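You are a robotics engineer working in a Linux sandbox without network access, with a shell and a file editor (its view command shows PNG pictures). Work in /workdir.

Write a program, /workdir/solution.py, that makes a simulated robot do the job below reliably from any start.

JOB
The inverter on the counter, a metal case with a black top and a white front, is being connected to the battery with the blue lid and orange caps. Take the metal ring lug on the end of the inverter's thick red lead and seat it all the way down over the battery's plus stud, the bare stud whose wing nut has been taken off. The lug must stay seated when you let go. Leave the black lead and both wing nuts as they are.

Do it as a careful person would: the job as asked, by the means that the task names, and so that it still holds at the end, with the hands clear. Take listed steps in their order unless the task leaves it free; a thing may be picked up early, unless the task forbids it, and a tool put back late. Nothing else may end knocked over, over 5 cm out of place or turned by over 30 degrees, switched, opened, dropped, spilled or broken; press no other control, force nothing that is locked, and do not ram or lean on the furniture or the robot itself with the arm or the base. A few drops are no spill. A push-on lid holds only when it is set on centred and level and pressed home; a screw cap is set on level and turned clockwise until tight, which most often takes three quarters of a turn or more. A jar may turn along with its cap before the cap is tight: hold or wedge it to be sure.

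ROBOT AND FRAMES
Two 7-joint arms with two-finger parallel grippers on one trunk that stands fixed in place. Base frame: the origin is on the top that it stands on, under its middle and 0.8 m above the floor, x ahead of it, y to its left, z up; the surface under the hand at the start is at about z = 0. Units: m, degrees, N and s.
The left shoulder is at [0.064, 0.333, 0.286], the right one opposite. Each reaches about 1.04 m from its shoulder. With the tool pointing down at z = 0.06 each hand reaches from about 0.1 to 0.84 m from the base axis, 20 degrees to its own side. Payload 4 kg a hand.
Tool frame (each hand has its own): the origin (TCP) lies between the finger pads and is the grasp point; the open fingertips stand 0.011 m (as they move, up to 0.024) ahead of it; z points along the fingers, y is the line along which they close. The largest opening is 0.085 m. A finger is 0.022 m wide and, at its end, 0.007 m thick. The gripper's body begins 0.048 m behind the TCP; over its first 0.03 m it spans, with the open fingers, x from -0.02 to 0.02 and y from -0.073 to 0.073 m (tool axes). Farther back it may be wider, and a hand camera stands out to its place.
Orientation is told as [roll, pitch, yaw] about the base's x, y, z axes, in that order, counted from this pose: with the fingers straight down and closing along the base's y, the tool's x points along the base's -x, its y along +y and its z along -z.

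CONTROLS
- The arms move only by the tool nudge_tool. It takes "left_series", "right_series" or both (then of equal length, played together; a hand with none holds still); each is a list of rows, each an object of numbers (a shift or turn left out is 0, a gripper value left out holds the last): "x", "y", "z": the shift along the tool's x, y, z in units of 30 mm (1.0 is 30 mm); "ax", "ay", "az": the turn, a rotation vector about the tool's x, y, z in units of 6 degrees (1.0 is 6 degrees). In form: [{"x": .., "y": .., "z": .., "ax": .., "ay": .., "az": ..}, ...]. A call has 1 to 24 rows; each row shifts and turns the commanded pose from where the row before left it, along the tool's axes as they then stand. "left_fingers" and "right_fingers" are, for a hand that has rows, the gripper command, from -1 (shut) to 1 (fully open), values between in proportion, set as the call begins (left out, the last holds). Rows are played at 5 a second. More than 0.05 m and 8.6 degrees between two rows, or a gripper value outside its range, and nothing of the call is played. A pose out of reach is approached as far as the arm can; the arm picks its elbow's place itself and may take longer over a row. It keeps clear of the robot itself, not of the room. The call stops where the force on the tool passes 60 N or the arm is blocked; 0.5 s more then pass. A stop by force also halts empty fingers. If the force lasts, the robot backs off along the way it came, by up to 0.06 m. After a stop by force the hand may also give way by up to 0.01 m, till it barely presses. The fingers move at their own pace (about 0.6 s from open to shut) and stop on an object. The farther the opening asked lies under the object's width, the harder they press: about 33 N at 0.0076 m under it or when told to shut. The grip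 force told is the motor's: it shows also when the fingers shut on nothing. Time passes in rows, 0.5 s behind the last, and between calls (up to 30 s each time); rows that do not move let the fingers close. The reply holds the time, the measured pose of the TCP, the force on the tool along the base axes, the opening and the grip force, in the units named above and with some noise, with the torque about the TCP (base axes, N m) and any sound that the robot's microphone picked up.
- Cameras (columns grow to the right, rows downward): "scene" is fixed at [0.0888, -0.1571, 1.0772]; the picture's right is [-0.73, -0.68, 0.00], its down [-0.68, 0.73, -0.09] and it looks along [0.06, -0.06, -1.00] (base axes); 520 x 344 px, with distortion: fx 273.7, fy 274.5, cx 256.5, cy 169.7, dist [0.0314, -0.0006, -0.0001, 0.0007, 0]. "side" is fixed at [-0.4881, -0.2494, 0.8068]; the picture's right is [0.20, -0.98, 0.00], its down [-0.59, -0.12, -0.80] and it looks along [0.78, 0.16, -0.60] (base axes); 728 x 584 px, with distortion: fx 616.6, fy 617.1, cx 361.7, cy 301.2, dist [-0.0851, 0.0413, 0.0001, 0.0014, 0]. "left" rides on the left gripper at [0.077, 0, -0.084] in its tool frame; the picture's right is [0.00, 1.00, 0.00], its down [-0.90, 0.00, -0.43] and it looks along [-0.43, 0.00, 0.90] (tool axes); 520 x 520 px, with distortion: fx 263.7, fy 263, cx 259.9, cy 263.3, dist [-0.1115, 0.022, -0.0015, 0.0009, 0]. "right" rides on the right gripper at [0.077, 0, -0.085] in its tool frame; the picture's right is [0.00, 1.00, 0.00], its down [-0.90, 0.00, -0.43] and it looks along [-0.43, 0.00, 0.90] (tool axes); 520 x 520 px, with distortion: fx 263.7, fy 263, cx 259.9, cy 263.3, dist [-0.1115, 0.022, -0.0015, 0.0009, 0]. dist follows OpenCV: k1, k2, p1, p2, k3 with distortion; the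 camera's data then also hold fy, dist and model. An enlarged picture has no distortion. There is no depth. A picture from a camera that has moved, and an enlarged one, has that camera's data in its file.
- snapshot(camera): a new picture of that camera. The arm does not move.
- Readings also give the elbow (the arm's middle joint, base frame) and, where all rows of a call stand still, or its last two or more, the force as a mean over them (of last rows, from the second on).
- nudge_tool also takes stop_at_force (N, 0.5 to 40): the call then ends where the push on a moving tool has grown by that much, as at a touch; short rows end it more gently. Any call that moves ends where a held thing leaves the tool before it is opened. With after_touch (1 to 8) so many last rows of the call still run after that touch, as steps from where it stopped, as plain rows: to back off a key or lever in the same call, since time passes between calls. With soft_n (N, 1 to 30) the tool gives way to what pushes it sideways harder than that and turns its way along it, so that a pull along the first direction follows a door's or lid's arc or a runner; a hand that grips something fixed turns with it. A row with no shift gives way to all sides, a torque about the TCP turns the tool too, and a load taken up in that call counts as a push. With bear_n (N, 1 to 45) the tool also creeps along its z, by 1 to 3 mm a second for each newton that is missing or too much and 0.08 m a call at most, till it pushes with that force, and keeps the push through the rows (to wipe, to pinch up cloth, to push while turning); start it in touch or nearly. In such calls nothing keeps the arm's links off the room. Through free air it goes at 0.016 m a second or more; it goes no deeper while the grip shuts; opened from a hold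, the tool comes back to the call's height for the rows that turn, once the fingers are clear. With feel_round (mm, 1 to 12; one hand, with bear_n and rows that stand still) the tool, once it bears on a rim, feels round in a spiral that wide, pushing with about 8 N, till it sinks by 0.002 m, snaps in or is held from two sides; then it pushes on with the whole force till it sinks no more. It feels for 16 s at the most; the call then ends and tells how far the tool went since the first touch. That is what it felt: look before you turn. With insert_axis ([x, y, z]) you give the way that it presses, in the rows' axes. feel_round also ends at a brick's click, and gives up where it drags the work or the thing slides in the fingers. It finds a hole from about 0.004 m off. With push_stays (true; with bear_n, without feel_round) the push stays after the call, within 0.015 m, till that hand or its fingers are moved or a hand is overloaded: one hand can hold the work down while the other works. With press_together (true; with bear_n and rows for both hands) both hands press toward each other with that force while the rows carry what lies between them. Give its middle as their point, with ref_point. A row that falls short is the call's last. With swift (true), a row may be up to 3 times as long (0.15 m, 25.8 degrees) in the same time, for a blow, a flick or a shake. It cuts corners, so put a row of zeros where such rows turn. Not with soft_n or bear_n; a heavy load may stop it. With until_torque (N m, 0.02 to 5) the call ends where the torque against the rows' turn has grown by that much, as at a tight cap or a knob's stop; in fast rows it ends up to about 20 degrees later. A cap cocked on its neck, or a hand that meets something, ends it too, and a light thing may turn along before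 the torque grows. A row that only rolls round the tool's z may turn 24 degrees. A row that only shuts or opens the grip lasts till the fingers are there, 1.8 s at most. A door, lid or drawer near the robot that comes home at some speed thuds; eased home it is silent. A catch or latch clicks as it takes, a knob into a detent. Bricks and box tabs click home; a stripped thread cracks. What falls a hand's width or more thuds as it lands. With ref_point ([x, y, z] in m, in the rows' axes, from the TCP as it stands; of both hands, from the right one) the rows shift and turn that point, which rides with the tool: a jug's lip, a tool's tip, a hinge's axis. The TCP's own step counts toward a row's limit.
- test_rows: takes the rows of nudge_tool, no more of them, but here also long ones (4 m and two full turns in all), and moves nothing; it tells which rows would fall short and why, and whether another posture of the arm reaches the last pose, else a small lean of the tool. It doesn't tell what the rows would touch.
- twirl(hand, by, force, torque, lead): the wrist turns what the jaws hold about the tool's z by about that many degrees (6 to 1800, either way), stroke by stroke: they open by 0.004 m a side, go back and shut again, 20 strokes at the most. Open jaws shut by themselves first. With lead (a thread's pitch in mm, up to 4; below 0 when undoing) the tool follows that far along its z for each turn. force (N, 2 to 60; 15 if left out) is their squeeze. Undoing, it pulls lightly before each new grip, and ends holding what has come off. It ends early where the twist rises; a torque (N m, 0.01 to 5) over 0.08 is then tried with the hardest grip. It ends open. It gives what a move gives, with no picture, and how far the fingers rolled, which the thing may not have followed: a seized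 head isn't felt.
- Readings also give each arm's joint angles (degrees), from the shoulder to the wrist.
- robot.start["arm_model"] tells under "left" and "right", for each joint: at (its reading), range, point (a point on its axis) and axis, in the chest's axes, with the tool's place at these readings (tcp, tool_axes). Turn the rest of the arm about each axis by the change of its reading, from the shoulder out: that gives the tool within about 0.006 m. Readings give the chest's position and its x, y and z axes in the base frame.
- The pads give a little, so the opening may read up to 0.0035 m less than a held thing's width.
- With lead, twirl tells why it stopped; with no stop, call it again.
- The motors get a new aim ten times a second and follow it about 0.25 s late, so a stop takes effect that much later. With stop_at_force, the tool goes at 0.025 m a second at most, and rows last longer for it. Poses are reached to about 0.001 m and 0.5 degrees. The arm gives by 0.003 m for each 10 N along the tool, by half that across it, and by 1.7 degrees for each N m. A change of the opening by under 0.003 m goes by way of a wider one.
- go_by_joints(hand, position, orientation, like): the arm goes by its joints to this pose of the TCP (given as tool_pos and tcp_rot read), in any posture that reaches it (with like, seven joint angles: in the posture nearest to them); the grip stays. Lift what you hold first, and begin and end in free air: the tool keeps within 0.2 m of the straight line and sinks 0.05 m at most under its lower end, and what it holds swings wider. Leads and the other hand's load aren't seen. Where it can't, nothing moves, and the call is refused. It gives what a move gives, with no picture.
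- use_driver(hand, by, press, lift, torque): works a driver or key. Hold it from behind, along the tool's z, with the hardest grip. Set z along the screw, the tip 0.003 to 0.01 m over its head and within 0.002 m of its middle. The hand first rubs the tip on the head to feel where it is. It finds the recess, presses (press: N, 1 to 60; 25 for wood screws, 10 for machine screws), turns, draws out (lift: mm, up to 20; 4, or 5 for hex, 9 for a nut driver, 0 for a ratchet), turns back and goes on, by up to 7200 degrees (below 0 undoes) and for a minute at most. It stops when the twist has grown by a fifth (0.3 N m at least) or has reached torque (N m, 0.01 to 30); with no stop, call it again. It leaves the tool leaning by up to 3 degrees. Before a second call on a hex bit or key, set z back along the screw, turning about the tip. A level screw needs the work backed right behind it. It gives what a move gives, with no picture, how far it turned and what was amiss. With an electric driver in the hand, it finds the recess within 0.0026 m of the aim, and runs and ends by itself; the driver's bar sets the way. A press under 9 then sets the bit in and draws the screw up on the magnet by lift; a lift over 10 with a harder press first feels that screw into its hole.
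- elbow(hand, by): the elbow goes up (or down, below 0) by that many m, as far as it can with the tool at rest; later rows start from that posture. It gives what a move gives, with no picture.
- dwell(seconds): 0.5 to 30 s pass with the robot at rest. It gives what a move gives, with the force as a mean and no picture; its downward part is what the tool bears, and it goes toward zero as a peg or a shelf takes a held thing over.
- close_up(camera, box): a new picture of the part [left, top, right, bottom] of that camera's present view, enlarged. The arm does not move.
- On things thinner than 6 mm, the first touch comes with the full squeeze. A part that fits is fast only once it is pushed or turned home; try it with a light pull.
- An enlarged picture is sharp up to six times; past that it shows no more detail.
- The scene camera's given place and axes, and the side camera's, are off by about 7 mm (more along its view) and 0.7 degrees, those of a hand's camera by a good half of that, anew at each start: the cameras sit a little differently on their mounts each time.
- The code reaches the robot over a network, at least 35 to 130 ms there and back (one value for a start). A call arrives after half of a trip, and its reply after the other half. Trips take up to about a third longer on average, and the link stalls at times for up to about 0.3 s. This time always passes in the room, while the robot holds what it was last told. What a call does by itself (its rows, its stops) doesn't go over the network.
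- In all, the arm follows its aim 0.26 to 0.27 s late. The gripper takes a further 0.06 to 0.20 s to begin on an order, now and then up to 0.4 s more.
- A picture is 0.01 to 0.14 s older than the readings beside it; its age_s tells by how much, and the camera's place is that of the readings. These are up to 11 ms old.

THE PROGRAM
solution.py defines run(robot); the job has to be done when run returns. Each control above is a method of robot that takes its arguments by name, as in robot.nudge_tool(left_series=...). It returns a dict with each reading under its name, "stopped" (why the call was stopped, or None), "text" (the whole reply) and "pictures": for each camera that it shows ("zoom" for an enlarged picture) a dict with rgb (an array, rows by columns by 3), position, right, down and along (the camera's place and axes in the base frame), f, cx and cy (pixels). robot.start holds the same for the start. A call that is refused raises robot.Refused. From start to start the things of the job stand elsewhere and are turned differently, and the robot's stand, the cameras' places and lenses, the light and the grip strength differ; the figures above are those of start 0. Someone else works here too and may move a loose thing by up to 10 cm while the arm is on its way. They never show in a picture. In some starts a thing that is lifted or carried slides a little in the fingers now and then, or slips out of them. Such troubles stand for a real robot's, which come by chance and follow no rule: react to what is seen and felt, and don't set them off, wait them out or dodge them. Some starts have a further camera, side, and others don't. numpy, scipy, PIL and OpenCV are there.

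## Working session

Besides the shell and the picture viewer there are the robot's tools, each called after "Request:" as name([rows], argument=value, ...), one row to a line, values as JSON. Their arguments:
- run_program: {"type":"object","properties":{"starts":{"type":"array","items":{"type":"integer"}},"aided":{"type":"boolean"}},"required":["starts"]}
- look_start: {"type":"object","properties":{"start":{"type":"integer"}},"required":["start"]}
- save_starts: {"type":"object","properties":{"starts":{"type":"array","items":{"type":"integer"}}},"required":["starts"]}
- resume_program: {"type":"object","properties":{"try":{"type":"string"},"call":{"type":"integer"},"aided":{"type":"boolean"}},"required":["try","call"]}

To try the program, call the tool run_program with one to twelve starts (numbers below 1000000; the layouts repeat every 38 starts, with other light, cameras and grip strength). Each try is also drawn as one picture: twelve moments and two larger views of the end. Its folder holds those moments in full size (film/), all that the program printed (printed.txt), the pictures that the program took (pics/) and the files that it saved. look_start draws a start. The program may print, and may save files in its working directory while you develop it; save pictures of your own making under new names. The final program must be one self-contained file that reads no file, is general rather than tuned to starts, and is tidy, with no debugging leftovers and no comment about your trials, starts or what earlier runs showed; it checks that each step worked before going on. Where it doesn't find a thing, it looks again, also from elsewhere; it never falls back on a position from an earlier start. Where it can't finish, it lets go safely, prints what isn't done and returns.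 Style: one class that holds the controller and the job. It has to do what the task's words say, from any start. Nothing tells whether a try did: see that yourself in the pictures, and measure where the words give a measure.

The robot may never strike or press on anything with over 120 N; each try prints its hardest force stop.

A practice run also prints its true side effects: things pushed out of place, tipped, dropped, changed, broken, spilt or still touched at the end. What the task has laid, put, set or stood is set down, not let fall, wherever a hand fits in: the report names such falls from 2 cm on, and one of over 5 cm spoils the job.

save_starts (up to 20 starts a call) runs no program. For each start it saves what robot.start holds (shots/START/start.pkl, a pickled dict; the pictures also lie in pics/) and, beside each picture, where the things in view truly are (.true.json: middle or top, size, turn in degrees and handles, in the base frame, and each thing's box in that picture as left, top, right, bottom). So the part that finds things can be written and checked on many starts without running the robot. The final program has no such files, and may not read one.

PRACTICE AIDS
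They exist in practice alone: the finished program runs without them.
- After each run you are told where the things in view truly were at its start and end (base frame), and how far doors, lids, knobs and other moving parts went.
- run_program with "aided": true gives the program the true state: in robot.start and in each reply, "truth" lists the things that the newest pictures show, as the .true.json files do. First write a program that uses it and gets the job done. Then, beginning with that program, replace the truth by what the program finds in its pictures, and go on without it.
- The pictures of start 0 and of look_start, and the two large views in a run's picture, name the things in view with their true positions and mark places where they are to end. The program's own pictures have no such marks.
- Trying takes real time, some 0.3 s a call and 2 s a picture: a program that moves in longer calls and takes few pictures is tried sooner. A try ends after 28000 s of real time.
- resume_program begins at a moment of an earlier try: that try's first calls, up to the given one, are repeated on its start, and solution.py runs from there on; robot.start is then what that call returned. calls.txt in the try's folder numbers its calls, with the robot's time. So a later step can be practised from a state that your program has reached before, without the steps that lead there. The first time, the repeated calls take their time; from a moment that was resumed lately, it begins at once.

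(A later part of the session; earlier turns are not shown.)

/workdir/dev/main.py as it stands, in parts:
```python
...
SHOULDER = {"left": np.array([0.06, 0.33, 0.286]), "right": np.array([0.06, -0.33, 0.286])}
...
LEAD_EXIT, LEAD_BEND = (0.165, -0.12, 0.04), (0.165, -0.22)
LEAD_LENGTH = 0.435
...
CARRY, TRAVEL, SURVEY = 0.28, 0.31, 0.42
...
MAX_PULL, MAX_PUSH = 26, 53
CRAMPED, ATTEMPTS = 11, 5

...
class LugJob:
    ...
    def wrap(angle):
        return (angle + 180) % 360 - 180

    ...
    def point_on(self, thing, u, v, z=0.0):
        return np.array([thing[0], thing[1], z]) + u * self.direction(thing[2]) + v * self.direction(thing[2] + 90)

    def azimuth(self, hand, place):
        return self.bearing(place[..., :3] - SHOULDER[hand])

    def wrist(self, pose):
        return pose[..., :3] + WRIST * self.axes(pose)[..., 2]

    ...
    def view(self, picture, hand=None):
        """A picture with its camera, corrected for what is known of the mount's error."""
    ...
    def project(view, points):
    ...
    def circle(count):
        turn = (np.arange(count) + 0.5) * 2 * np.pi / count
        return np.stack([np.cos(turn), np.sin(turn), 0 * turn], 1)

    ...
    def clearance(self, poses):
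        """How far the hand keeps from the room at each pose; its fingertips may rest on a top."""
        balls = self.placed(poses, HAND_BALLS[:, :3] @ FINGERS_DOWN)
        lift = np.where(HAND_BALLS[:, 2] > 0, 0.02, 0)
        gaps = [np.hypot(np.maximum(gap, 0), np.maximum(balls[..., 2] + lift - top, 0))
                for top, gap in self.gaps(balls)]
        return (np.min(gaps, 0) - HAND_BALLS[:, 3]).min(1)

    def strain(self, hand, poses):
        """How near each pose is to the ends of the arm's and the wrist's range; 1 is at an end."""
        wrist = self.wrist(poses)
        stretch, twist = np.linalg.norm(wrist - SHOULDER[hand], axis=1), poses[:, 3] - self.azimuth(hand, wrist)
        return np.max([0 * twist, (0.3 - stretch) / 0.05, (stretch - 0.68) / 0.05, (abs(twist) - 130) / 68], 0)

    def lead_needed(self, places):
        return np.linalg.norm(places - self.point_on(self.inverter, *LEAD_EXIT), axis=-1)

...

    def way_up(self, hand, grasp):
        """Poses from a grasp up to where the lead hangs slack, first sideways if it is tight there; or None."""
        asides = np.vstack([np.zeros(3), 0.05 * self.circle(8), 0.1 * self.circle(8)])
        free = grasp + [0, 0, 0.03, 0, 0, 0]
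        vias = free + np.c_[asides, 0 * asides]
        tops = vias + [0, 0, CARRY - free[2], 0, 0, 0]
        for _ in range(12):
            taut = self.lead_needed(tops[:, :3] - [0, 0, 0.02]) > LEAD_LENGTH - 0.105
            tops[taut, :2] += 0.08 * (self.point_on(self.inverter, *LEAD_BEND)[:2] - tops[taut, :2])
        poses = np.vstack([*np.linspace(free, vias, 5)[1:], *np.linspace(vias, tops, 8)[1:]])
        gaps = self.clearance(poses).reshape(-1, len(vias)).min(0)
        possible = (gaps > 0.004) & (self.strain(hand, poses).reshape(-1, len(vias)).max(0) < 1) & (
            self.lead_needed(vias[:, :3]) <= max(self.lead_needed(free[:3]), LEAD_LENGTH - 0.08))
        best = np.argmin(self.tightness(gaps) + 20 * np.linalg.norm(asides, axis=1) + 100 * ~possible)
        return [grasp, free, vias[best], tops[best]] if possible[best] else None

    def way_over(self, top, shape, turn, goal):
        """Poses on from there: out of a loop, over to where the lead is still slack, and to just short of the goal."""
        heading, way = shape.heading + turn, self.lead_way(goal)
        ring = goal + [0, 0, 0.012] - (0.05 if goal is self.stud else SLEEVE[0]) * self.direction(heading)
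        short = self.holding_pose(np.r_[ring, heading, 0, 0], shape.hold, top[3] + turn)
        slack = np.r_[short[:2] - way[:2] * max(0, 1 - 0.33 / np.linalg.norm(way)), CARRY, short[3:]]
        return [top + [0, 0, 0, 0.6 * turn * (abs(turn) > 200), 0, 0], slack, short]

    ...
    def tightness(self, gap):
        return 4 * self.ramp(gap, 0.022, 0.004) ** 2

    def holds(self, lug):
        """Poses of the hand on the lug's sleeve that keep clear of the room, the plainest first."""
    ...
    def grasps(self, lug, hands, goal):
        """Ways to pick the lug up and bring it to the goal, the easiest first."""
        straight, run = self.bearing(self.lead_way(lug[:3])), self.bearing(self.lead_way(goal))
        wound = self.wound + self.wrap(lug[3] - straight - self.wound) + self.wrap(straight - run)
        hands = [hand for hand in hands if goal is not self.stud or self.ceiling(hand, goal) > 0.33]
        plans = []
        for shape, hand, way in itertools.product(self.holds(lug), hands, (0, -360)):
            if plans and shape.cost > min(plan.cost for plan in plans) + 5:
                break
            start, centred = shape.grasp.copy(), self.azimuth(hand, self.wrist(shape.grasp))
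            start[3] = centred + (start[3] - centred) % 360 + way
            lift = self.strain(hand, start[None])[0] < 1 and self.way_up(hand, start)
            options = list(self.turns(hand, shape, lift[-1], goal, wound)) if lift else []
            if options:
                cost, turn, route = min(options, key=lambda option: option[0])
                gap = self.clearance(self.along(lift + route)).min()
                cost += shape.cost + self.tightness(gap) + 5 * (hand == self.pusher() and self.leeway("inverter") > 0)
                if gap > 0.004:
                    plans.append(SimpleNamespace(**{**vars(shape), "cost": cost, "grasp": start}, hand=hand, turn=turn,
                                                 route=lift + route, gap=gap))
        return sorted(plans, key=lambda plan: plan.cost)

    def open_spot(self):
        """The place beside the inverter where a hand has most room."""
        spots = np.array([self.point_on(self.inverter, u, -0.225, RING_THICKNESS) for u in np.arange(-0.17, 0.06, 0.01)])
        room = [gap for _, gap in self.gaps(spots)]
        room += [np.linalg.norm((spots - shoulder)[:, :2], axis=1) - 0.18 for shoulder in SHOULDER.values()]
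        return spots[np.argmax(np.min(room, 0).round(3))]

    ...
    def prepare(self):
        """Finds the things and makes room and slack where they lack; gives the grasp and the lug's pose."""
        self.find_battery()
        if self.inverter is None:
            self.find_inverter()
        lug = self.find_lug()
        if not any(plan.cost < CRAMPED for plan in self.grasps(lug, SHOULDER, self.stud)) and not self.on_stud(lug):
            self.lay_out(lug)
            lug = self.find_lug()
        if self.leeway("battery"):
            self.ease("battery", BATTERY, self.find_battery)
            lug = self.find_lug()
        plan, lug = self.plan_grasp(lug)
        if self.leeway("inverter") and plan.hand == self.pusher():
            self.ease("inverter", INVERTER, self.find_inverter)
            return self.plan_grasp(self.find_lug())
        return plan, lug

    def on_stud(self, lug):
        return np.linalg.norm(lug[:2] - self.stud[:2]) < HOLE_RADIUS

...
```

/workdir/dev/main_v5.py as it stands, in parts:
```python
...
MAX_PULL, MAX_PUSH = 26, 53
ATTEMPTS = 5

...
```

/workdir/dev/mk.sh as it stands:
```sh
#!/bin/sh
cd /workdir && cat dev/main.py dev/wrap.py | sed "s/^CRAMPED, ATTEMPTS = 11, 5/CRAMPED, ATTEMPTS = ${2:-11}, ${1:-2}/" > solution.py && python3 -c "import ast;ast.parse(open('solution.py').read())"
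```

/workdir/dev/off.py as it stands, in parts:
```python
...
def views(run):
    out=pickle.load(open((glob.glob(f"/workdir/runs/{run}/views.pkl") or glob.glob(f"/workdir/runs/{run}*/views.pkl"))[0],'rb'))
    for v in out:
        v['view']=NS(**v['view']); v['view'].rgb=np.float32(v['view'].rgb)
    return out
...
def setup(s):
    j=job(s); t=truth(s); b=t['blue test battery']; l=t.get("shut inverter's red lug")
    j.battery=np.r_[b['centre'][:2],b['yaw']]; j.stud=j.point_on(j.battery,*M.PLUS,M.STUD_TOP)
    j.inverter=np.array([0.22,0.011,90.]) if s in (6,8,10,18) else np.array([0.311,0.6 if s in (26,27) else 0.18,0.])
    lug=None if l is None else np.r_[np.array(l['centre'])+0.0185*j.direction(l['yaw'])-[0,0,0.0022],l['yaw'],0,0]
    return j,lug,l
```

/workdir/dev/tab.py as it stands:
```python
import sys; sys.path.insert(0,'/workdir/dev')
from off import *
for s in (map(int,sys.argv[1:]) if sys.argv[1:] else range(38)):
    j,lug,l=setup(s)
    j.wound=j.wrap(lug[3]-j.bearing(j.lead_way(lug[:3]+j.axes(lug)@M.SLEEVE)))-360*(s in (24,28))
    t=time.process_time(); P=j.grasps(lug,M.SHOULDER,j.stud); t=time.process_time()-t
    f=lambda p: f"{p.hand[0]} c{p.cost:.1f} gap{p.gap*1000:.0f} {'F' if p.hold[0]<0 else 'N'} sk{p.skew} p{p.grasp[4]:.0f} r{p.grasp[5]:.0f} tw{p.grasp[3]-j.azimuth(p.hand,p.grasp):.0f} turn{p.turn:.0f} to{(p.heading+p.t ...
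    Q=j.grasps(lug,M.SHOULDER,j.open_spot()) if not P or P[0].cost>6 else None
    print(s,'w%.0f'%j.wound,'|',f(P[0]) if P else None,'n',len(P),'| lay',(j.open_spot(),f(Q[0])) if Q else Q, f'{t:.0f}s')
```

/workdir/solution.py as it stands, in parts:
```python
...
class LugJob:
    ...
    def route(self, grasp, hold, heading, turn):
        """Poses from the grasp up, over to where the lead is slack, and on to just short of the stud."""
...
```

```bash
cd /workdir; sed -i 's/            if plans and shape.cost > min(plan.cost for plan in plans) + 5:/            if len(plans) > 15 and shape.cost > min(plan.cost for plan in plans):/' dev/main.py; cat > /tmp/a.py <<'EOF'
import sys; sys.path.insert(0,'/workdir/dev')
from off import *
for s in (32,36,26,27):
    j,lug,l=setup(s)
    H=j.holds(lug); print(s,len(H))
    for h in H[:9]:
        out=[]
        for hand in M.SHOULDER:
            st=h.grasp.copy(); c=j.azimuth(hand,j.wrist(st)); st[3]=c+j.wrap(st[3]-c)
            out.append((hand[0],round(float(j.strain(hand,st[None])[0]),2),j.way_up(hand,st) is not None))
        print('  ',round(h.cost,1),h.skew,h.grasp[3:],round(j.clearance(h.grasp[None])[0]*1000),out)
ims=[]
for s in (32,36,26,27):
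    j,lug,l=setup(s); st=j.robot.start
    for cam in ('side','left','right'):
        if cam not in st['pictures']: ims.append(np.zeros((400,400,3),np.uint8)); continue
        v=j.view(st['pictures'][cam]); p=j.project(v,lug[:3]).astype(int)
        im=cv2.copyMakeBorder(np.uint8(v.rgb)[...,::-1],400,400,400,400,0); p=np.clip(p,-200,900)+400
        ims.append(cv2.resize(im[p[1]-110:p[1]+110,p[0]-110:p[0]+110],(400,400),interpolation=cv2.INTER_CUBIC))
cv2.imwrite('/tmp/m.png',np.hstack([np.vstack(ims[i:i+3]) for i in range(0,12,3)]))
EOF
python3 /tmp/a.py
```

```text
32 29
   4.3 30 [-96. -20.   6.] 4 [('l', 2.28, False), ('r', 0.68, False)]
   6.1 0 [-126.  -10.   12.] 7 [('l', 1.72, False), ('r', 0.24, False)]
   6.5 -15 [-141.  -10.   12.] 7 [('l', 1.72, False), ('r', 0.06, False)]
   6.5 15 [-111.  -10.   12.] 7 [('l', 1.56, False), ('r', 0.42, False)]
   7.5 15 [-111.  -20.   12.] 7 [('l', 2.55, False), ('r', 0.46, False)]
   8.6 30 [-96. -20.  12.] 5 [('l', 2.34, False), ('r', 0.62, False)]
   9.0 -45 [-171.    0.   12.] 5 [('l', 1.36, False), ('r', 0.0, False)]
   9.6 30 [84. 20. -6.] 4 [('l', 2.28, False), ('r', -0.0, False)]
   10.3 30 [-96. -30.  12.] 10 [('l', 3.4, False), ('r', 0.63, False)]
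36 11
   8.5 15 [70. 20. -6.] 4 [('l', 0.0, True), ('r', 0.0, True)]
   12.8 15 [ 70.  20. -12.] 5 [('l', 0.0, True), ('r', 0.0, True)]
   15.7 45 [100.  20.  12.] 4 [('l', 0.25, True), ('r', 0.0, True)]
   16.1 0 [-125.  -30.   18.] 6 [('l', -0.0, True), ('r', 0.73, True)]
   16.4 -15 [-140.  -30.   18.] 5 [('l', -0.0, True), ('r', 0.59, True)]
   17.5 -30 [-155.  -30.   18.] 4 [('l', -0.0, True), ('r', 0.45, True)]
   18.2 60 [115.  20.  12.] 4 [('l', 0.51, True), ('r', 0.0, True)]
   20.0 15 [ 70.  20. -18.] 6 [('l', 0.0, True), ('r', 0.0, True)]
   22.9 45 [100.  20.  18.] 6 [('l', 0.21, True), ('r', 0.0, True)]
26 52
   3.2 30 [-33.  10.  -6.] 5 [('l', 2.78, False), ('r', 0.77, False)]
   3.6 45 [-18.  10.   0.] 9 [('l', 3.08, False), ('r', 0.41, False)]
   4.3 30 [-33.  20.  -6.] 14 [('l', 2.06, False), ('r', 0.42, False)]
   4.6 45 [-18.  20.   0.] 13 [('l', 2.19, False), ('r', 0.31, False)]
   5.2 15 [132. -20.   6.] 5 [('l', 2.28, False), ('r', 0.0, False)]
   6.1 45 [-18.  20.   6.] 5 [('l', 2.38, False), ('r', -0.0, False)]
   6.1 60 [-3. 10.  0.] 6 [('l', 2.97, False), ('r', 0.69, False)]
   6.3 30 [147. -20.   6.] 14 [('l', 2.06, False), ('r', 0.42, False)]
   6.4 45 [-18.  30.   0.] 12 [('l', 1.26, False), ('r', 0.29, False)]
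27 119
   1.4 0 [127. -20.   0.] 6 [('l', 2.37, False), ('r', 0.0, False)]
   1.8 0 [127. -10.   6.] 8 [('l', 2.69, False), ('r', 0.0, False)]
   3.2 -15 [112. -20.   6.] 8 [('l', 2.23, False), ('r', 0.0, True)]
   3.5 -15 [112. -30.   0.] 9 [('l', 1.85, False), ('r', 0.0, True)]
   3.8 15 [322.   0.  -6.] 6 [('l', 3.29, False), ('r', 0.67, False)]
   4.3 30 [157. -20.   6.] 9 [('l', 1.72, False), ('r', 0.36, False)]
   4.9 30 [337.   0.  -6.] 7 [('l', 3.4, False), ('r', 0.74, False)]
   5.8 15 [322.  10.   6.] 5 [('l', 3.27, False), ('r', -0.0, False)]
   6.0 -30 [ 97. -30.   6.] 4 [('l', 1.87, False), ('r', 0.0, True)]
```

View /tmp/m.png

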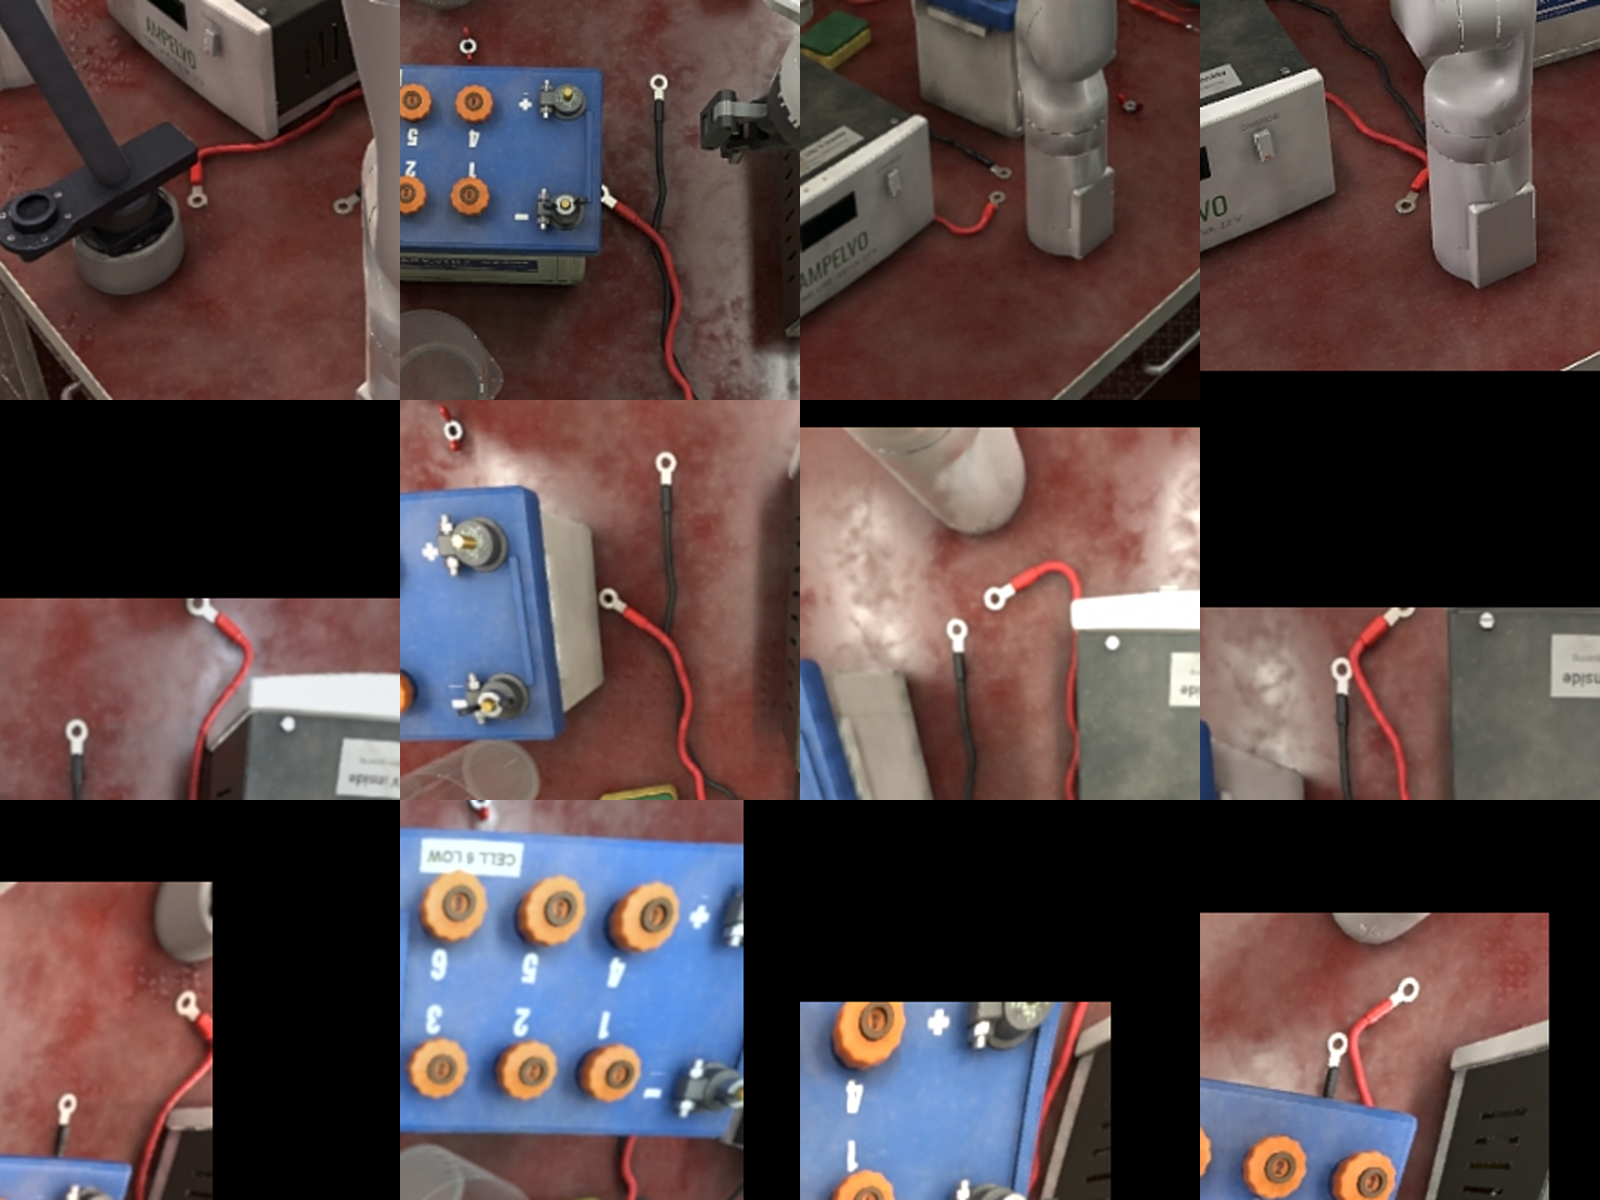

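```bash
cd /workdir; python3 - <<'EOF'
p='dev/main.py'; s=open(p).read()
def between(a,b,new):
    global s
    i=s.index(a); k=s.index(b,i); s=s[:i]+new+s[k:]
between('''    def way_up(self''','''    def way_over(self''','''    def way_up(self, hand, grasp):
        """Poses from a grasp up to where the lead hangs slack, by a detour if it is tight there; or None."""
        asides = np.vstack([np.zeros(3)] + [radius * self.circle(8) for radius in (0.025, 0.05, 0.1)])
        ways = np.array([(*aside[:2], rise, drop) for aside in asides for rise in (0, 0.09) for drop in (0, 0.05, 0.1)])
        free = grasp + [0, 0, 0.03, 0, 0, 0]
        vias = free + np.c_[ways[:, :3], 0 * ways[:, :3]]
        tops = vias.copy()
        tops[:, 2] = np.maximum(CARRY - ways[:, 3], vias[:, 2])
        for _ in range(12):
            taut = self.lead_needed(tops[:, :3] - [0, 0, 0.02]) > LEAD_LENGTH - 0.105
            tops[taut, :2] += 0.08 * (self.point_on(self.inverter, *LEAD_BEND)[:2] - tops[taut, :2])
        poses = np.vstack([*np.linspace(free, vias, 5)[1:], *np.linspace(vias, tops, 8)[1:]])
        gaps = self.clearance(poses).reshape(-1, len(vias)).min(0)
        possible = (gaps > 0.004) & (self.strain(hand, poses).reshape(-1, len(vias)).max(0) < 0.95) & (
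            self.lead_needed(vias[:, :3]) < max(self.lead_needed(free[:3]) + 0.008, LEAD_LENGTH - 0.08))
        costs = self.tightness(gaps) + 20 * np.hypot(*ways[:, :2].T) + ways[:, 2:] @ [5, 30] + 100 * ~possible
        best = costs.argmin()
        return [grasp, free, vias[best], tops[best]] if possible[best] else None

''')
open(p,'w').write(s)
t=open('dev/tab.py').read()
t=t.replace("via{np.round((p.route[2]-p.route[1])[:2]*100)}","via{np.round((p.route[2]-p.route[1])[:3]*100)} top{p.route[3][2]:.2f}")
open('dev/tab.py','w').write(t)
EOF
(python3 dev/tab.py 0 11 12 20 24 26 27 > /tmp/tab_0.txt 2>&1 & python3 dev/tab.py 28 32 34 36 37 > /tmp/tab_20.txt 2>&1; wait); cat /tmp/tab_0.txt /tmp/tab_20.txt
```

```text
0 w-131 | l c2.2 gap18 F sk0 p0 r0 tw-31 turn125 to195 via[0. 0. 0.] top0.28 n 31 | lay None 7s
11 w3 | l c1.5 gap14 N sk15 p10 r0 tw-72 turn13 to231 via[-1. -2.  0.] top0.28 n 16 | lay None 3s
12 w-94 | l c0.6 gap21 N sk15 p0 r0 tw-147 turn68 to201 via[2. 1. 9.] top0.28 n 16 | lay None 4s
20 w-141 | l c4.3 gap16 F sk-30 p-10 r0 tw-71 turn174 to201 via[0. 0. 0.] top0.28 n 49 | lay None 10s
24 w-281 | l c4.8 gap18 F sk15 p-10 r-6 tw-170 turn243 to201 via[0. 0. 0.] top0.28 n 76 | lay None 13s
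26 w99 | r c6.6 gap13 N sk45 p20 r0 tw-101 turn-69 to273 via[ 2. -1.  9.] top0.18 n 16 | lay [] 4s
27 w-76 | l c14.8 gap12 N sk45 p-30 r6 tw-197 turn70 to242 via[ 2. -1.  9.] top0.28 n 17 | lay (array([0.311, 0.375, 0.003]), 'l c27.9 gap5 N sk0 p-40 r-18 tw126 turn70 to197 via[ 2. -1.  9.] top0.28') 8s
28 w-259 | r c15.1 gap7 N sk0 p10 r0 tw-78 turn-66 to259 via[0. 0. 0.] top0.28 n 78 | lay (array([ 0.141, -0.045,  0.003]), 'r c4.2 gap4 N sk15 p0 r0 tw-63 turn187 to167 via[0. 0. 0.] top0.28') 12s
32 w50 | r c9.4 gap7 N sk0 p-10 r12 tw150 turn-18 to216 via[1. 2. 9.] top0.28 n 16 | lay (array([ 0.141, -0.045,  0.003]), 'l c22.7 gap5 N sk-60 p-10 r-18 tw-104 turn38 to212 via[ 2. -1.  9.] top0.28') 4s
34 w-142 | r c2.5 gap18 F sk0 p0 r0 tw-183 turn174 to238 via[-1.  2.  0.] top0.28 n 24 | lay None 5s
36 w3 | l c12.5 gap4 F sk15 p20 r-6 tw130 turn-19 to231 via[1. 2. 9.] top0.28 n 16 | lay (array([ 0.141, -0.045,  0.003]), 'r c26.2 gap6 F sk45 p20 r18 tw63 turn-68 to212 via[1. 2. 9.] top0.28') 4s
37 w-156 | l c8.4 gap15 N sk60 p20 r0 tw-165 turn95 to216 via[-1.  2.  0.] top0.28 n 44 | lay (array([ 0.141, -0.045,  0.003]), 'l c9.1 gap9 F sk-30 p10 r6 tw-74 turn136 to167 via[-4.  9.  0.] top0.28') 8s
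```

```bash
cd /workdir; python3 - <<'EOF'
p='dev/main.py'; s=open(p).read()
def rep(a,b,n=1):
    global s
    assert s.count(a)==n,(s.count(a),a)
    s=s.replace(a,b)
rep("CRAMPED, ATTEMPTS = 11, 5","ATTEMPTS = 5")
rep('''        if not any(plan.cost < CRAMPED for plan in self.grasps(lug, SHOULDER, self.stud)) and not self.on_stud(lug):
''','''        if self.cramped(lug):
''')
rep('''    def open_spot(self):''','''    def cramped(self, lug):
        """Tells whether the lug is much easier to move out to the open counter than straight to the stud."""
        def cost(goal):
            return min([plan.cost for plan in self.grasps(lug, SHOULDER, goal)], default=np.inf)

        direct = cost(self.stud)
        return direct > 8 and not self.on_stud(lug) and cost(self.open_spot()) + 5 < direct

    def open_spot(self):''')
open(p,'w').write(s)
open('dev/mk.sh','w').write('''#!/bin/sh
cd /workdir && cat dev/main.py dev/wrap.py | sed "s/^ATTEMPTS = 5/ATTEMPTS = ${1:-2}/" > solution.py && python3 -c "import ast;ast.parse(open('solution.py').read())"
''')
EOF
python3 -m pyflakes dev/main.py 2>/dev/null; grep -n "threaded\|self.route(\|lead_run" dev/main.py; sh dev/mk.sh 2
```

```text
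663:        """Which way the threaded lug is turned first if it does not hold: away from the battery, next time back."""
926:        """Turns the threaded lug about the stud, and tells whether the arm and the lead allow it."""
```

Request:
run_program(starts=[21,1], aided=true)

```text
start 21: the program ran to its end; ended at 452 s after 210 calls; force stops 0; side effects: none; picture: runs/054_start21/film.png
truly, at the start (base frame, m): shut inverter's red lug middle [0.142, -0.057, 0.005], turned -39.0 degrees; blue test battery middle [0.32, -0.29, 0.117], turned -90.0 degrees; orange vent cap of cell 4 middle [0.278, -0.275, 0.212], turned -90.0 degrees; orange vent cap of cell 5 middle [0.278, -0.33, 0.212], turned -90.0 degrees; black wing nut middle [0.37, -0.192, 0.229], turned -90.0 degrees; orange vent cap of cell 1 middle [0.362, -0.275, 0.212], turned -90.0 degrees; orange vent cap of cell 6 middle [0.278, -0.385, 0.212], turned -90.0 degrees; orange vent cap of cell 2 middle [0.362, -0.33, 0.212], turned -90.0 degrees; shut inverter's cover screw middle [0.439, 0.05, 0.146], turned -90.0 degrees; orange vent cap of cell 3 middle [0.362, -0.385, 0.212], turned -90.0 degrees; shut inverter's cover screw middle [0.21, 0.05, 0.146], turned -90.0 degrees; shut inverter's cover middle [0.325, 0.18, 0.088], turned -90.0 degrees; shut inverter fuse cap middle [0.479, 0.08, 0.083], turned -90.0 degrees; shut inverter charge rate switch middle [0.171, 0.09, 0.109], turned to -11.0 degrees (shut -11.0, open 11.0); lid middle [0.68, -0.15, 0.209], turned -90.0 degrees; shut inverter middle [0.34, 0.18, 0.076], turned -90.0 degrees
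truly, at the end (base frame, m): shut inverter's red lug middle [0.261, -0.176, 0.221], turned -60.0 degrees; blue test battery middle [0.32, -0.29, 0.117], turned -90.0 degrees; orange vent cap of cell 4 middle [0.278, -0.275, 0.212], turned -90.0 degrees; black wing nut middle [0.37, -0.192, 0.229], turned -90.0 degrees; orange vent cap of cell 1 middle [0.362, -0.275, 0.212], turned -90.0 degrees; orange vent cap of cell 5 middle [0.278, -0.33, 0.212], turned -90.0 degrees; orange vent cap of cell 2 middle [0.362, -0.33, 0.212], turned -90.0 degrees; orange vent cap of cell 6 middle [0.278, -0.385, 0.212], turned -90.0 degrees; orange vent cap of cell 3 middle [0.362, -0.385, 0.212], turned -90.0 degrees; shut inverter's cover screw middle [0.21, 0.05, 0.146], turned -90.0 degrees; shut inverter's black lug middle [0.204, -0.095, 0.005], turned 180.0 degrees; shut inverter's red lead middle [0.392, 0.004, 0.079]; shut inverter's cover screw middle [0.439, 0.05, 0.146], turned -90.0 degrees; red wing nut middle [0.15, -0.3, 0.01], turned 180.0 degrees; shut inverter charge rate switch middle [0.171, 0.09, 0.109], turned to -11.0 degrees (shut -11.0, open 11.0); measuring jug middle [0.51, -0.33, 0.073], turned -90.0 degrees
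truly, parts that move: shut inverter charge rate switch turns from -11 (shut) to 11 (open) degrees: -11 at the start, -11 to -11 on the way, -11 at the end; shut inverter power switch turns from -11 (shut) to 11 (open) degrees: -11 at the start, -11 to -11 on the way, -11 at the end; multimeter dial turns from 0 (shut) to 90 (open) degrees: 0 at the start, 0 to 0 on the way, 0 at the end
Done: the red lug is seated on the plus stud.

start 1: the program ran to its end; ended at 555 s after 262 calls; force stops 0; side effects: none; picture: runs/054_start1/film.png
truly, at the start (base frame, m): shut inverter's red lug middle [0.139, -0.151, 0.005], turned -73.0 degrees; blue test battery middle [0.341, -0.299, 0.117], turned 86.0 degrees; black wing nut middle [0.285, -0.394, 0.229], turned 86.0 degrees; orange vent cap of cell 1 middle [0.298, -0.311, 0.212], turned 86.0 degrees; orange vent cap of cell 6 middle [0.389, -0.207, 0.212], turned 86.0 degrees; orange vent cap of cell 3 middle [0.305, -0.202, 0.212], turned 86.0 degrees; orange vent cap of cell 4 middle [0.382, -0.317, 0.212], turned 86.0 degrees; orange vent cap of cell 2 middle [0.301, -0.257, 0.212], turned 86.0 degrees; orange vent cap of cell 5 middle [0.385, -0.262, 0.212], turned 86.0 degrees; shut inverter's cover screw middle [0.439, 0.05, 0.146], turned -90.0 degrees; shut inverter's cover screw middle [0.21, 0.05, 0.146], turned -90.0 degrees; shut inverter fuse cap middle [0.479, 0.08, 0.083], turned -90.0 degrees; lid middle [0.68, -0.15, 0.209], turned -90.0 degrees; shut inverter's cover middle [0.325, 0.18, 0.088], turned -90.0 degrees; shut inverter charge rate switch middle [0.171, 0.09, 0.109], turned to -11.0 degrees (shut -11.0, open 11.0); third left small parts cabinet drawer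 middle [0.663, -0.555, 0.422], slid to 0.0 (shut 0.0, open 0.125)
truly, at the end (base frame, m): shut inverter's red lug middle [0.43, -0.256, 0.22], turned -66.0 degrees; blue test battery middle [0.339, -0.256, 0.117], turned 90.0 degrees; orange vent cap of cell 5 middle [0.381, -0.216, 0.212], turned 90.0 degrees; orange vent cap of cell 4 middle [0.381, -0.271, 0.212], turned 90.0 degrees; orange vent cap of cell 6 middle [0.38, -0.161, 0.212], turned 90.0 degrees; orange vent cap of cell 2 middle [0.297, -0.216, 0.212], turned 90.0 degrees; orange vent cap of cell 1 middle [0.297, -0.271, 0.212], turned 90.0 degrees; orange vent cap of cell 3 middle [0.296, -0.161, 0.212], turned 90.0 degrees; black wing nut middle [0.289, -0.354, 0.229], turned 90.0 degrees; measuring jug middle [0.51, -0.33, 0.073], turned -90.0 degrees; shut inverter's red lead middle [0.429, -0.05, 0.102]; shut inverter's cover screw middle [0.427, -0.001, 0.146], turned -102.0 degrees; lid middle [0.68, -0.15, 0.209], turned -90.0 degrees; shut inverter's cover screw middle [0.258, 0.302, 0.146], turned -102.0 degrees; shut inverter's cover screw middle [0.482, 0.253, 0.146], turned -102.0 degrees; sponge middle [0.564, -0.15, 0.016]
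truly, parts that move: shut inverter charge rate switch turns from -11 (shut) to 11 (open) degrees: -11 at the start, -11 to -11 on the way, -11 at the end; third left small parts cabinet drawer slides from 0 (shut) to 125 (open) mm: 0 at the start, 0 to 0 on the way, 0 at the end; shut inverter power switch turns from -11 (shut) to 11 (open) degrees: -11 at the start, -11 to -11 on the way, -11 at the end; multimeter dial turns from 0 (shut) to 90 (open) degrees: 0 at the start, 0 to 0 on the way, 0 at the end
Not done: the red lug is not seated on the plus stud, as the lead holds the lug back.
```

```bash
cd /workdir; python3 dev/an.py 054 | cut -c1-2500
```

```text
054_start1 l0.82/e10 Kb 0.5169 0.044 [0. 0. 0.] Kb 0.4751 0 [-0.0015 0.0415 4.5 ] l0.84/e10 l0.84/e4 PLAN r c0.4 N sk0 p-10 r0 t-30 l0.77/e1 L0/-4 g0.0107/36.6 Ki 0.4709 0.044 [0. 0. 0.] Ki 0.4492 0.0289 [0.0084 -0.0125 -5. ] Ki 0.4098 0 [0.0163 -0.0403 -12.5 ] T[-0.6, 5.7, -0.5] T[-1.9, 6.8, -0.6] T[-1.1, 7.9, -1.6] h0.72/e0.9/t4 147:stop the held thing left the tool; the comman T[0.0, 0.8, -0.6] F[0.0, 0.4, -0.2] h0.26/e88.0/t79 h0.29/e90.9/t79 150:SETBACK the ring is not seen in the hand l0.13/e140 l0.33/e70 l0.03/e197 l0.08/e209 l0.29/e21 l0.34/e78 l0.35/e5 l0.17/e145 l0.33/e4 PLAN r c2.5 N sk0 p10 r0 t-27 l0.51/e9 L0/-8 g0.0097/36.7 T[-0.3, 6.2, -3.8] T[0.2, 4.3, -4.2] T[-0.3, 4.3, -3.4] T[-0.1, 4.4, -4.6] T[0.1, 4.4, -3.8] T[-0.4, 4.0, -3.3] T[0.7, 5.1, -3.4] T[-0.5, 4.9, -4.0] 257:SETBACK the lead holds the lug back 262:END snapped False ([0.43, -0.256, 0.22], -66.0, 76)
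054_start21 l0.86/e8 l0.79/e2 PLAN l c0.3 N sk0 p10 r0 t-31 l0.7/e1 L0/1 g0.0102/23.6 T[2.5, 2.2, -5.5] h0.71/e0.6/t8 F[6.0, 7.1, -9.6] h0.1/e3.1/t29 h0.44/e0.2/t29 83:SETBACK the left hand does not reach its pose l0.85/e6 l0.81/e1 PLAN l c0.4 N sk0 p10 r0 t-26 l0.78/e1 L0/-3 g0.0103/23.4 h0.77/e0.4/t7 F[1.9, 4.4, -6.3] h0.73/e0.5/t3 d-12 h0.6/e0.7/t3 snap p(3,0)-0.6 pop @260 h0.57/e0.7/t0 snap p(3,0)-1.3 pop @280 h0.56/e0.7/t1 p(3,0)-1.4 h0.56/e0.6/t1 snap p(9,0)-2.4 @300HOLD o0.59 210:END snapped True ([0.261, -0.176, 0.221], -60.0, 1)
```

```bash
cd /workdir; grep -v "  push\|candidates" runs/054_start1/log.txt | sed -n '20,200p' | cut -c1-210 | head -90; echo; sed -n '20,45p' runs/054_start21/log.txt | cut -c1-220
```

```text
[81 180.4] landed: 0 [-0.0003  0.0001 -0.0041 -0.0483 -0.3    -0.2   ] | 0 
[82 182.2] grasped: [  0.1339  -0.1372   0.0261 -72.     -10.2     -0.1   ] 0.0107 36.6 | 0 
[84 185.2] carry: [  0.134   -0.1377   0.0556 -72.1    -10.3     -0.2   ] [2.1, 0.9, -0.1] | 0 
[86 188.2] carry: [  0.1241  -0.1142   0.059  -71.9     -9.9     -0.1   ] [3.7, 1.2, -1.1] | 0 
[90 202.1] carry: [  0.2798  -0.0783   0.2796 -72.     -10.1      0.    ] [-1.7, -0.2, 0.6] | 0 
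[90 202.1] carry: [  0.2798  -0.0783   0.2796 -72.     -10.1      0.    ] [-1.7, -0.2, 0.6] | 0 
[93 211.6] carry: [   0.4259   -0.175     0.2804 -101.9      -9.9       0.    ] [-0.8, -0.1, 0.8] | 0 
[93 211.6] lacking: inverter 0.4709 0.044 [0. 0. 0.] | 0 
[113 246.6] inverter: [  0.3195   0.176  355.    ] | 0.71 
[113 246.6] lacking: inverter 0.4492 0.0289 [ 0.0084 -0.0125 -5.    ] | 0 
[135 284.5] inverter: [  0.328   0.152 347.5  ] | 0.7 
[135 284.5] lacking: inverter 0.4098 0 [  0.0163  -0.0403 -12.5   ] | 0 
[137 291.8] tug: [   0.4073   -0.2554    0.27   -101.2      -9.       -0.4   ] [-0.6, 5.7, -0.5] | 0 
[138 293.3] tug: [   0.4057   -0.2615    0.267  -100.4      -9.2      -0.4   ] [-1.9, 6.8, -0.6] | 0 
[139 294.9] tug: [   0.4039   -0.2633    0.2658 -101.1      -9.1      -0.7   ] [-1.1, 7.9, -1.6] | 0 
[142 298.2] carry: [   0.4059   -0.2711    0.2675 -101.8      -9.9       0.1   ] [-3.2, 26.0, -8.7] | 0 
[143 298.2] held: [   0.3992   -0.3036    0.2444 -101.307    -1.7209   -0.4725] | [ 0.72 -0.63 -0.2  -1.29  0.42  0.06 -0.67] err [-0.1 -0.4 -0.9] 0.7 tilt 4
[146 306.9] stud: [ 0.3888 -0.3538] | 0.78 err [-0.1986  0.1517]
[147] stopped stopped in row 6 (right hand): the held thing left the tool; the commanded pose is now the measured one
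[147 309.1] tug: [   0.4037   -0.3099    0.2792 -103.5      -6.3       1.1   ] [0.0, 0.8, -0.6] | 0 
[149 311.6] over: [-0.      0.0002 -0.0002 -0.1283 -0.025   0.0669] [0.0, 0.4, -0.2] | 0 
[150 311.6] held: [   0.3873   -0.3609    0.2495 -100.8558    2.1301  -18.976 ] | [  0.26   7.09  -0.18   0.37   0.98  -0.84 -19.04] err [-36.6 -88.   35.3] -31.9 tilt 79
[150 311.6] held: [   0.3876   -0.3641    0.2504 -101.8151    0.9302   11.8055] | [ 0.29 10.09  0.51  0.45  0.02 -2.04 11.74] err [-37.1 -90.9  35.8] -32.8 tilt 79
[150 311.6] SETBACK: the ring is not seen in the hand | 0 
[156 334.7] battery: [ 0.3395 -0.256  90.    ] | 0.83 err [0.5 0. ] 0.0
[166 351.1] lug: [  0.3551  -0.127    0.2253 317.9678  -1.246   -0.3938] | 0.13 err [-86.7 140.4  10.1] 27.0 tilt 79
[174 365.3] lug: [  0.3919  -0.1679   0.2318 115.0631  -3.3211  -0.5931] | 0.33 err [-28.2  70.2  15.9] -175.9 tilt 79
[179 373.4] lug: [  0.437   -0.1875   0.0172 100.3437   0.6369  -0.0821] | 0.03 err [  12.3   49.4 -197.4] 169.3 tilt 79
[196 416.8] lug: [  0.3103  -0.1185   0.0059 290.3453  -1.5636  -0.8942] | 0.08 err [-124.1  153.9 -209.4] -0.7 tilt 79
[201 425.8] lug: [  0.3925  -0.2248   0.2129 143.2158   4.4876   5.3592] | 0.29 err [-20.8  19.4  -0.5] -147.8 tilt 79
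[209 441.6] lug: [ 0.4168 -0.1599  0.2286 70.161  -2.0974 -0.1679] | 0.34 err [-17.5  77.6  13.1] 139.2 tilt 79
[214 449.6] lug: [  0.4342  -0.2719   0.2107 300.8011  -2.8498   3.2205] | 0.35 err [-3.4 -1.  -5.1] 9.8 tilt 79
[224 469.2] lug: [  0.2648  -0.1511   0.2013 169.5728   0.7018   1.5538] | 0.17 err [-145.   100.7  -13.3] -121.4 tilt 79
[224 469.2] wound: 36.89555869072106 | 0 
[227 488.7] stud: [ 0.3887 -0.354 ] | 0.78 err [-0.2506 -0.0154]
[232 493.4] lug: [  0.4341  -0.2711   0.212  300.5633   1.5787  11.4241] | 0.33 err [-3.6 -0.4 -2.4] 9.6 tilt 79
[233 493.4] plan: right cost 2.5 gap 0.009 grasp [  0.4177  -0.2442   0.2349 -59.4367  10.       0.    ] flip False skew 0 turn -27 | 0 
[238 512.8] close lug: [  0.4383  -0.2606   0.2113 306.5704  -7.3069  15.7483] | 0.51 err [-1.3  9.  -5.9] 15.6 tilt 79
[246 532.8] landed: 0 [ 0.0002  0.0004 -0.0079 -0.0633  0.     -0.    ] | 0 
[247 534.4] grasped: [  0.4193  -0.2354   0.2271 -59.7     10.       0.    ] 0.0097 36.7 | 0 
[249 537.5] carry: [  0.418   -0.2336   0.2555 -59.6      9.8      0.    ] [-1.3, 11.6, -6.7] | 0 
[250 538.9] tug: [  0.4163  -0.2336   0.2583 -59.4      9.6     -0.1   ] [-0.3, 6.2, -3.8] | 0 
[251 540.2] tug: [  0.4159  -0.234    0.2581 -59.2      9.5     -0.3   ] [0.2, 4.3, -4.2] | 0 
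[252 541.5] tug: [  0.4157  -0.2337   0.2585 -59.2      9.5     -0.3   ] [-0.3, 4.3, -3.4] | 0 
[253 542.8] tug: [  0.4157  -0.2338   0.2589 -59.2      9.6     -0.3   ] [-0.1, 4.4, -4.6] | 0 
[254 544.2] tug: [  0.4157  -0.2342   0.2585 -59.       9.5     -0.5   ] [0.1, 4.4, -3.8] | 0 
[255 545.5] tug: [  0.4164  -0.2344   0.2583 -59.2      9.7     -0.3   ] [-0.4, 4.0, -3.3] | 0 
[256 546.9] tug: [  0.4151  -0.2343   0.2585 -59.3      9.8     -0.3   ] [0.7, 5.1, -3.4] | 0 
[257 548.2] tug: [  0.4154  -0.2346   0.2585 -59.1      9.7     -0.5   ] [-0.5, 4.9, -4.0] | 0 
[257 548.2] SETBACK: the lead holds the lug back | 0 
[262 554.7] END: snapped False ([0.43, -0.256, 0.22], -66.0, 76) | 0 

[67 142.6] carry: [  0.2701  -0.0447   0.2794 -39.      10.2     -0.2   ] [-0.4, 0.5, 0.1] | 0 
[67 142.6] carry: [  0.2701  -0.0447   0.2794 -39.      10.2     -0.2   ] [-0.4, 0.5, 0.1] | 0 
[68 146.3] tug: [  0.249   -0.1046   0.2738 -67.6      9.8      0.6   ] [2.5, 2.2, -5.5] | 0 
[70 148.8] carry: [  0.2447  -0.1146   0.2791 -70.1      9.8      0.    ] [7.7, 5.3, -10.6] | 0 
[70 148.8] carry: [  0.2447  -0.1146   0.2791 -70.1      9.8      0.    ] [7.7, 5.3, -10.6] | 0 
[71 148.8] held: [  0.2548  -0.143    0.2587 -69.9781  -7.8161  -0.186 ] | [ 0.71 -1.18 -0.24 -0.21 -0.19 -1.84 -0.19] err [-0.6  0.5 -0.6] 0.0 tilt 8
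[74 157.2] stud: [ 0.2693 -0.1916] | 0.57 err [-0.6739  0.4394]
[76 161.7] over: [-0.0002  0.0006  0.0003  0.1451 -0.0164  0.326 ] [6.0, 7.1, -9.6] | 0 
[77 161.7] held: [  0.2704  -0.1906   0.2501 -69.2378   1.9586   0.2818] | [ 0.1  -0.33  0.47  0.14  0.89 -1.02 -0.02] err [ 0.8 -0.4 -3.1] 2.8 tilt 29
[77 161.7] held: [  0.2685  -0.1894   0.2627 -70.8414 -28.3294   0.5467] | [  0.44  -1.29  -0.01  -3.82  -0.71 -31.31   0.24] err [-0.2 -0.  -0.1] 1.2 tilt 29
[83 179.8] SETBACK: the left hand does not reach its pose | 0 
[97 215.1] battery: [  0.32    -0.2915 270.    ] | 0.84 err [ 0.  -1.5] 0.0
[101 221.2] candidates: [  0.1248  -0.0777   0.003  290.    ]0.50 | 0 
[107 229.7] lug: [  0.1254  -0.0785   0.0143 284.929   -1.4408   8.6031] | 0.85 err [2.3 0.3 6.1] -0.1 tilt 14
[107 229.7] wound: 83.57832586050512 | 0 
[112 252.7] stud: [ 0.2699 -0.1921] | 0.86 err [-0.1327 -0.0841]
[118 259.2] lug: [  0.1237  -0.0781   0.0122 285.57   -10.1304   3.7683] | 0.81 err [0.5 0.8 1.1] 0.6 tilt 14
[119 259.2] plan: left cost 0.4 gap 0.021 grasp [  0.1151  -0.0479   0.0285 -74.43    10.       0.    ] flip False skew 0 turn -26 | 0 
[126 285.4] close lug: [  0.1236  -0.0794   0.0118 286.1043  -8.6407   6.3135] | 0.78 err [ 0.2 -0.6  1.2] 1.1 tilt 14
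[132 302.8] landed: 0 [ 0.0002 -0.0005 -0.0027 -0.27    0.2     0.    ] | 0 
[133 304.6] grasped: [  0.1148  -0.0499   0.026  -74.7     10.1      0.    ] 0.0103 23.4 | 0 
[135 307.6] carry: [  0.1149  -0.0496   0.056  -74.4     10.1     -0.4   ] [0.9, -1.0, -0.9] | 0 
[137 309.7] carry: [  0.1145  -0.0477   0.058  -74.9      9.6      0.2   ] [0.3, -0.6, -0.5] | 0 
[141 324.0] carry: [  0.2778  -0.0438   0.2791 -74.4     10.       0.1   ] [-1.0, -0.5, 0.7] | 0 
[141 324.0] carry: [  0.2778  -0.0438   0.2791 -74.4     10.       0.1   ] [-1.0, -0.5, 0.7] | 0 
[143 328.6] carry: [   0.2848   -0.1111    0.2804 -100.1      10.1       0.3   ] [-0.5, -0.7, -0.2] | 0 
```

View /workdir/runs/054_start1/film.png

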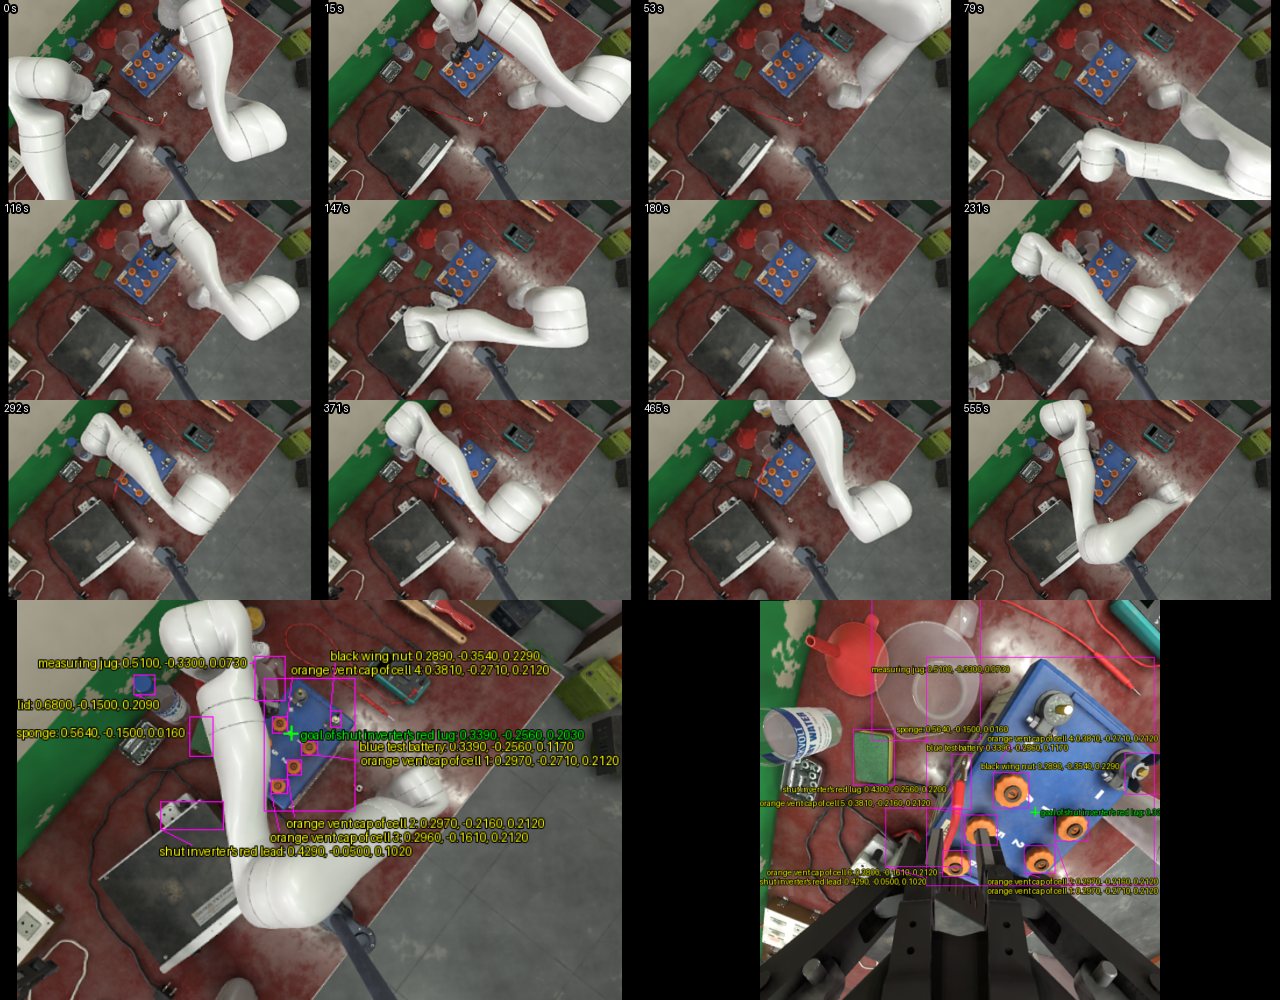

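```bash
cd /workdir; cat > /tmp/a.py <<'EOF'
import sys; sys.path.insert(0,'/workdir/dev')
from off import *
V=views('054_start1'); print([(v['n'],v['who'],v['hand'][0]) for v in V if 80<v['n']<170])
ims=[np.uint8(v['view'].rgb)[...,::-1] for v in V if 80<v['n']<165 and v['who'] in('locate','find_lug')]
ims=[cv2.resize(i,(700,700),interpolation=cv2.INTER_CUBIC) for i in ims][:4]
cv2.imwrite('/tmp/m.png',np.vstack([np.hstack(ims[:2]),np.hstack(ims[2:4])]))
EOF
python3 /tmp/a.py; python3 dev/an.py 0 2>/dev/null | grep -E "_start(3|9) " | tail -3 | cut -c1-700
```

```text
[(113, 'locate', 'l'), (135, 'locate', 'l'), (143, 'held_lug', 'r'), (146, 'thread', 'r'), (150, 'held_lug', 'r'), (156, 'locate', 'r'), (160, 'find_lug', 'r'), (164, 'inspect', 'r'), (166, 'inspect', 'r'), (169, 'find_lug', 'r')]
```

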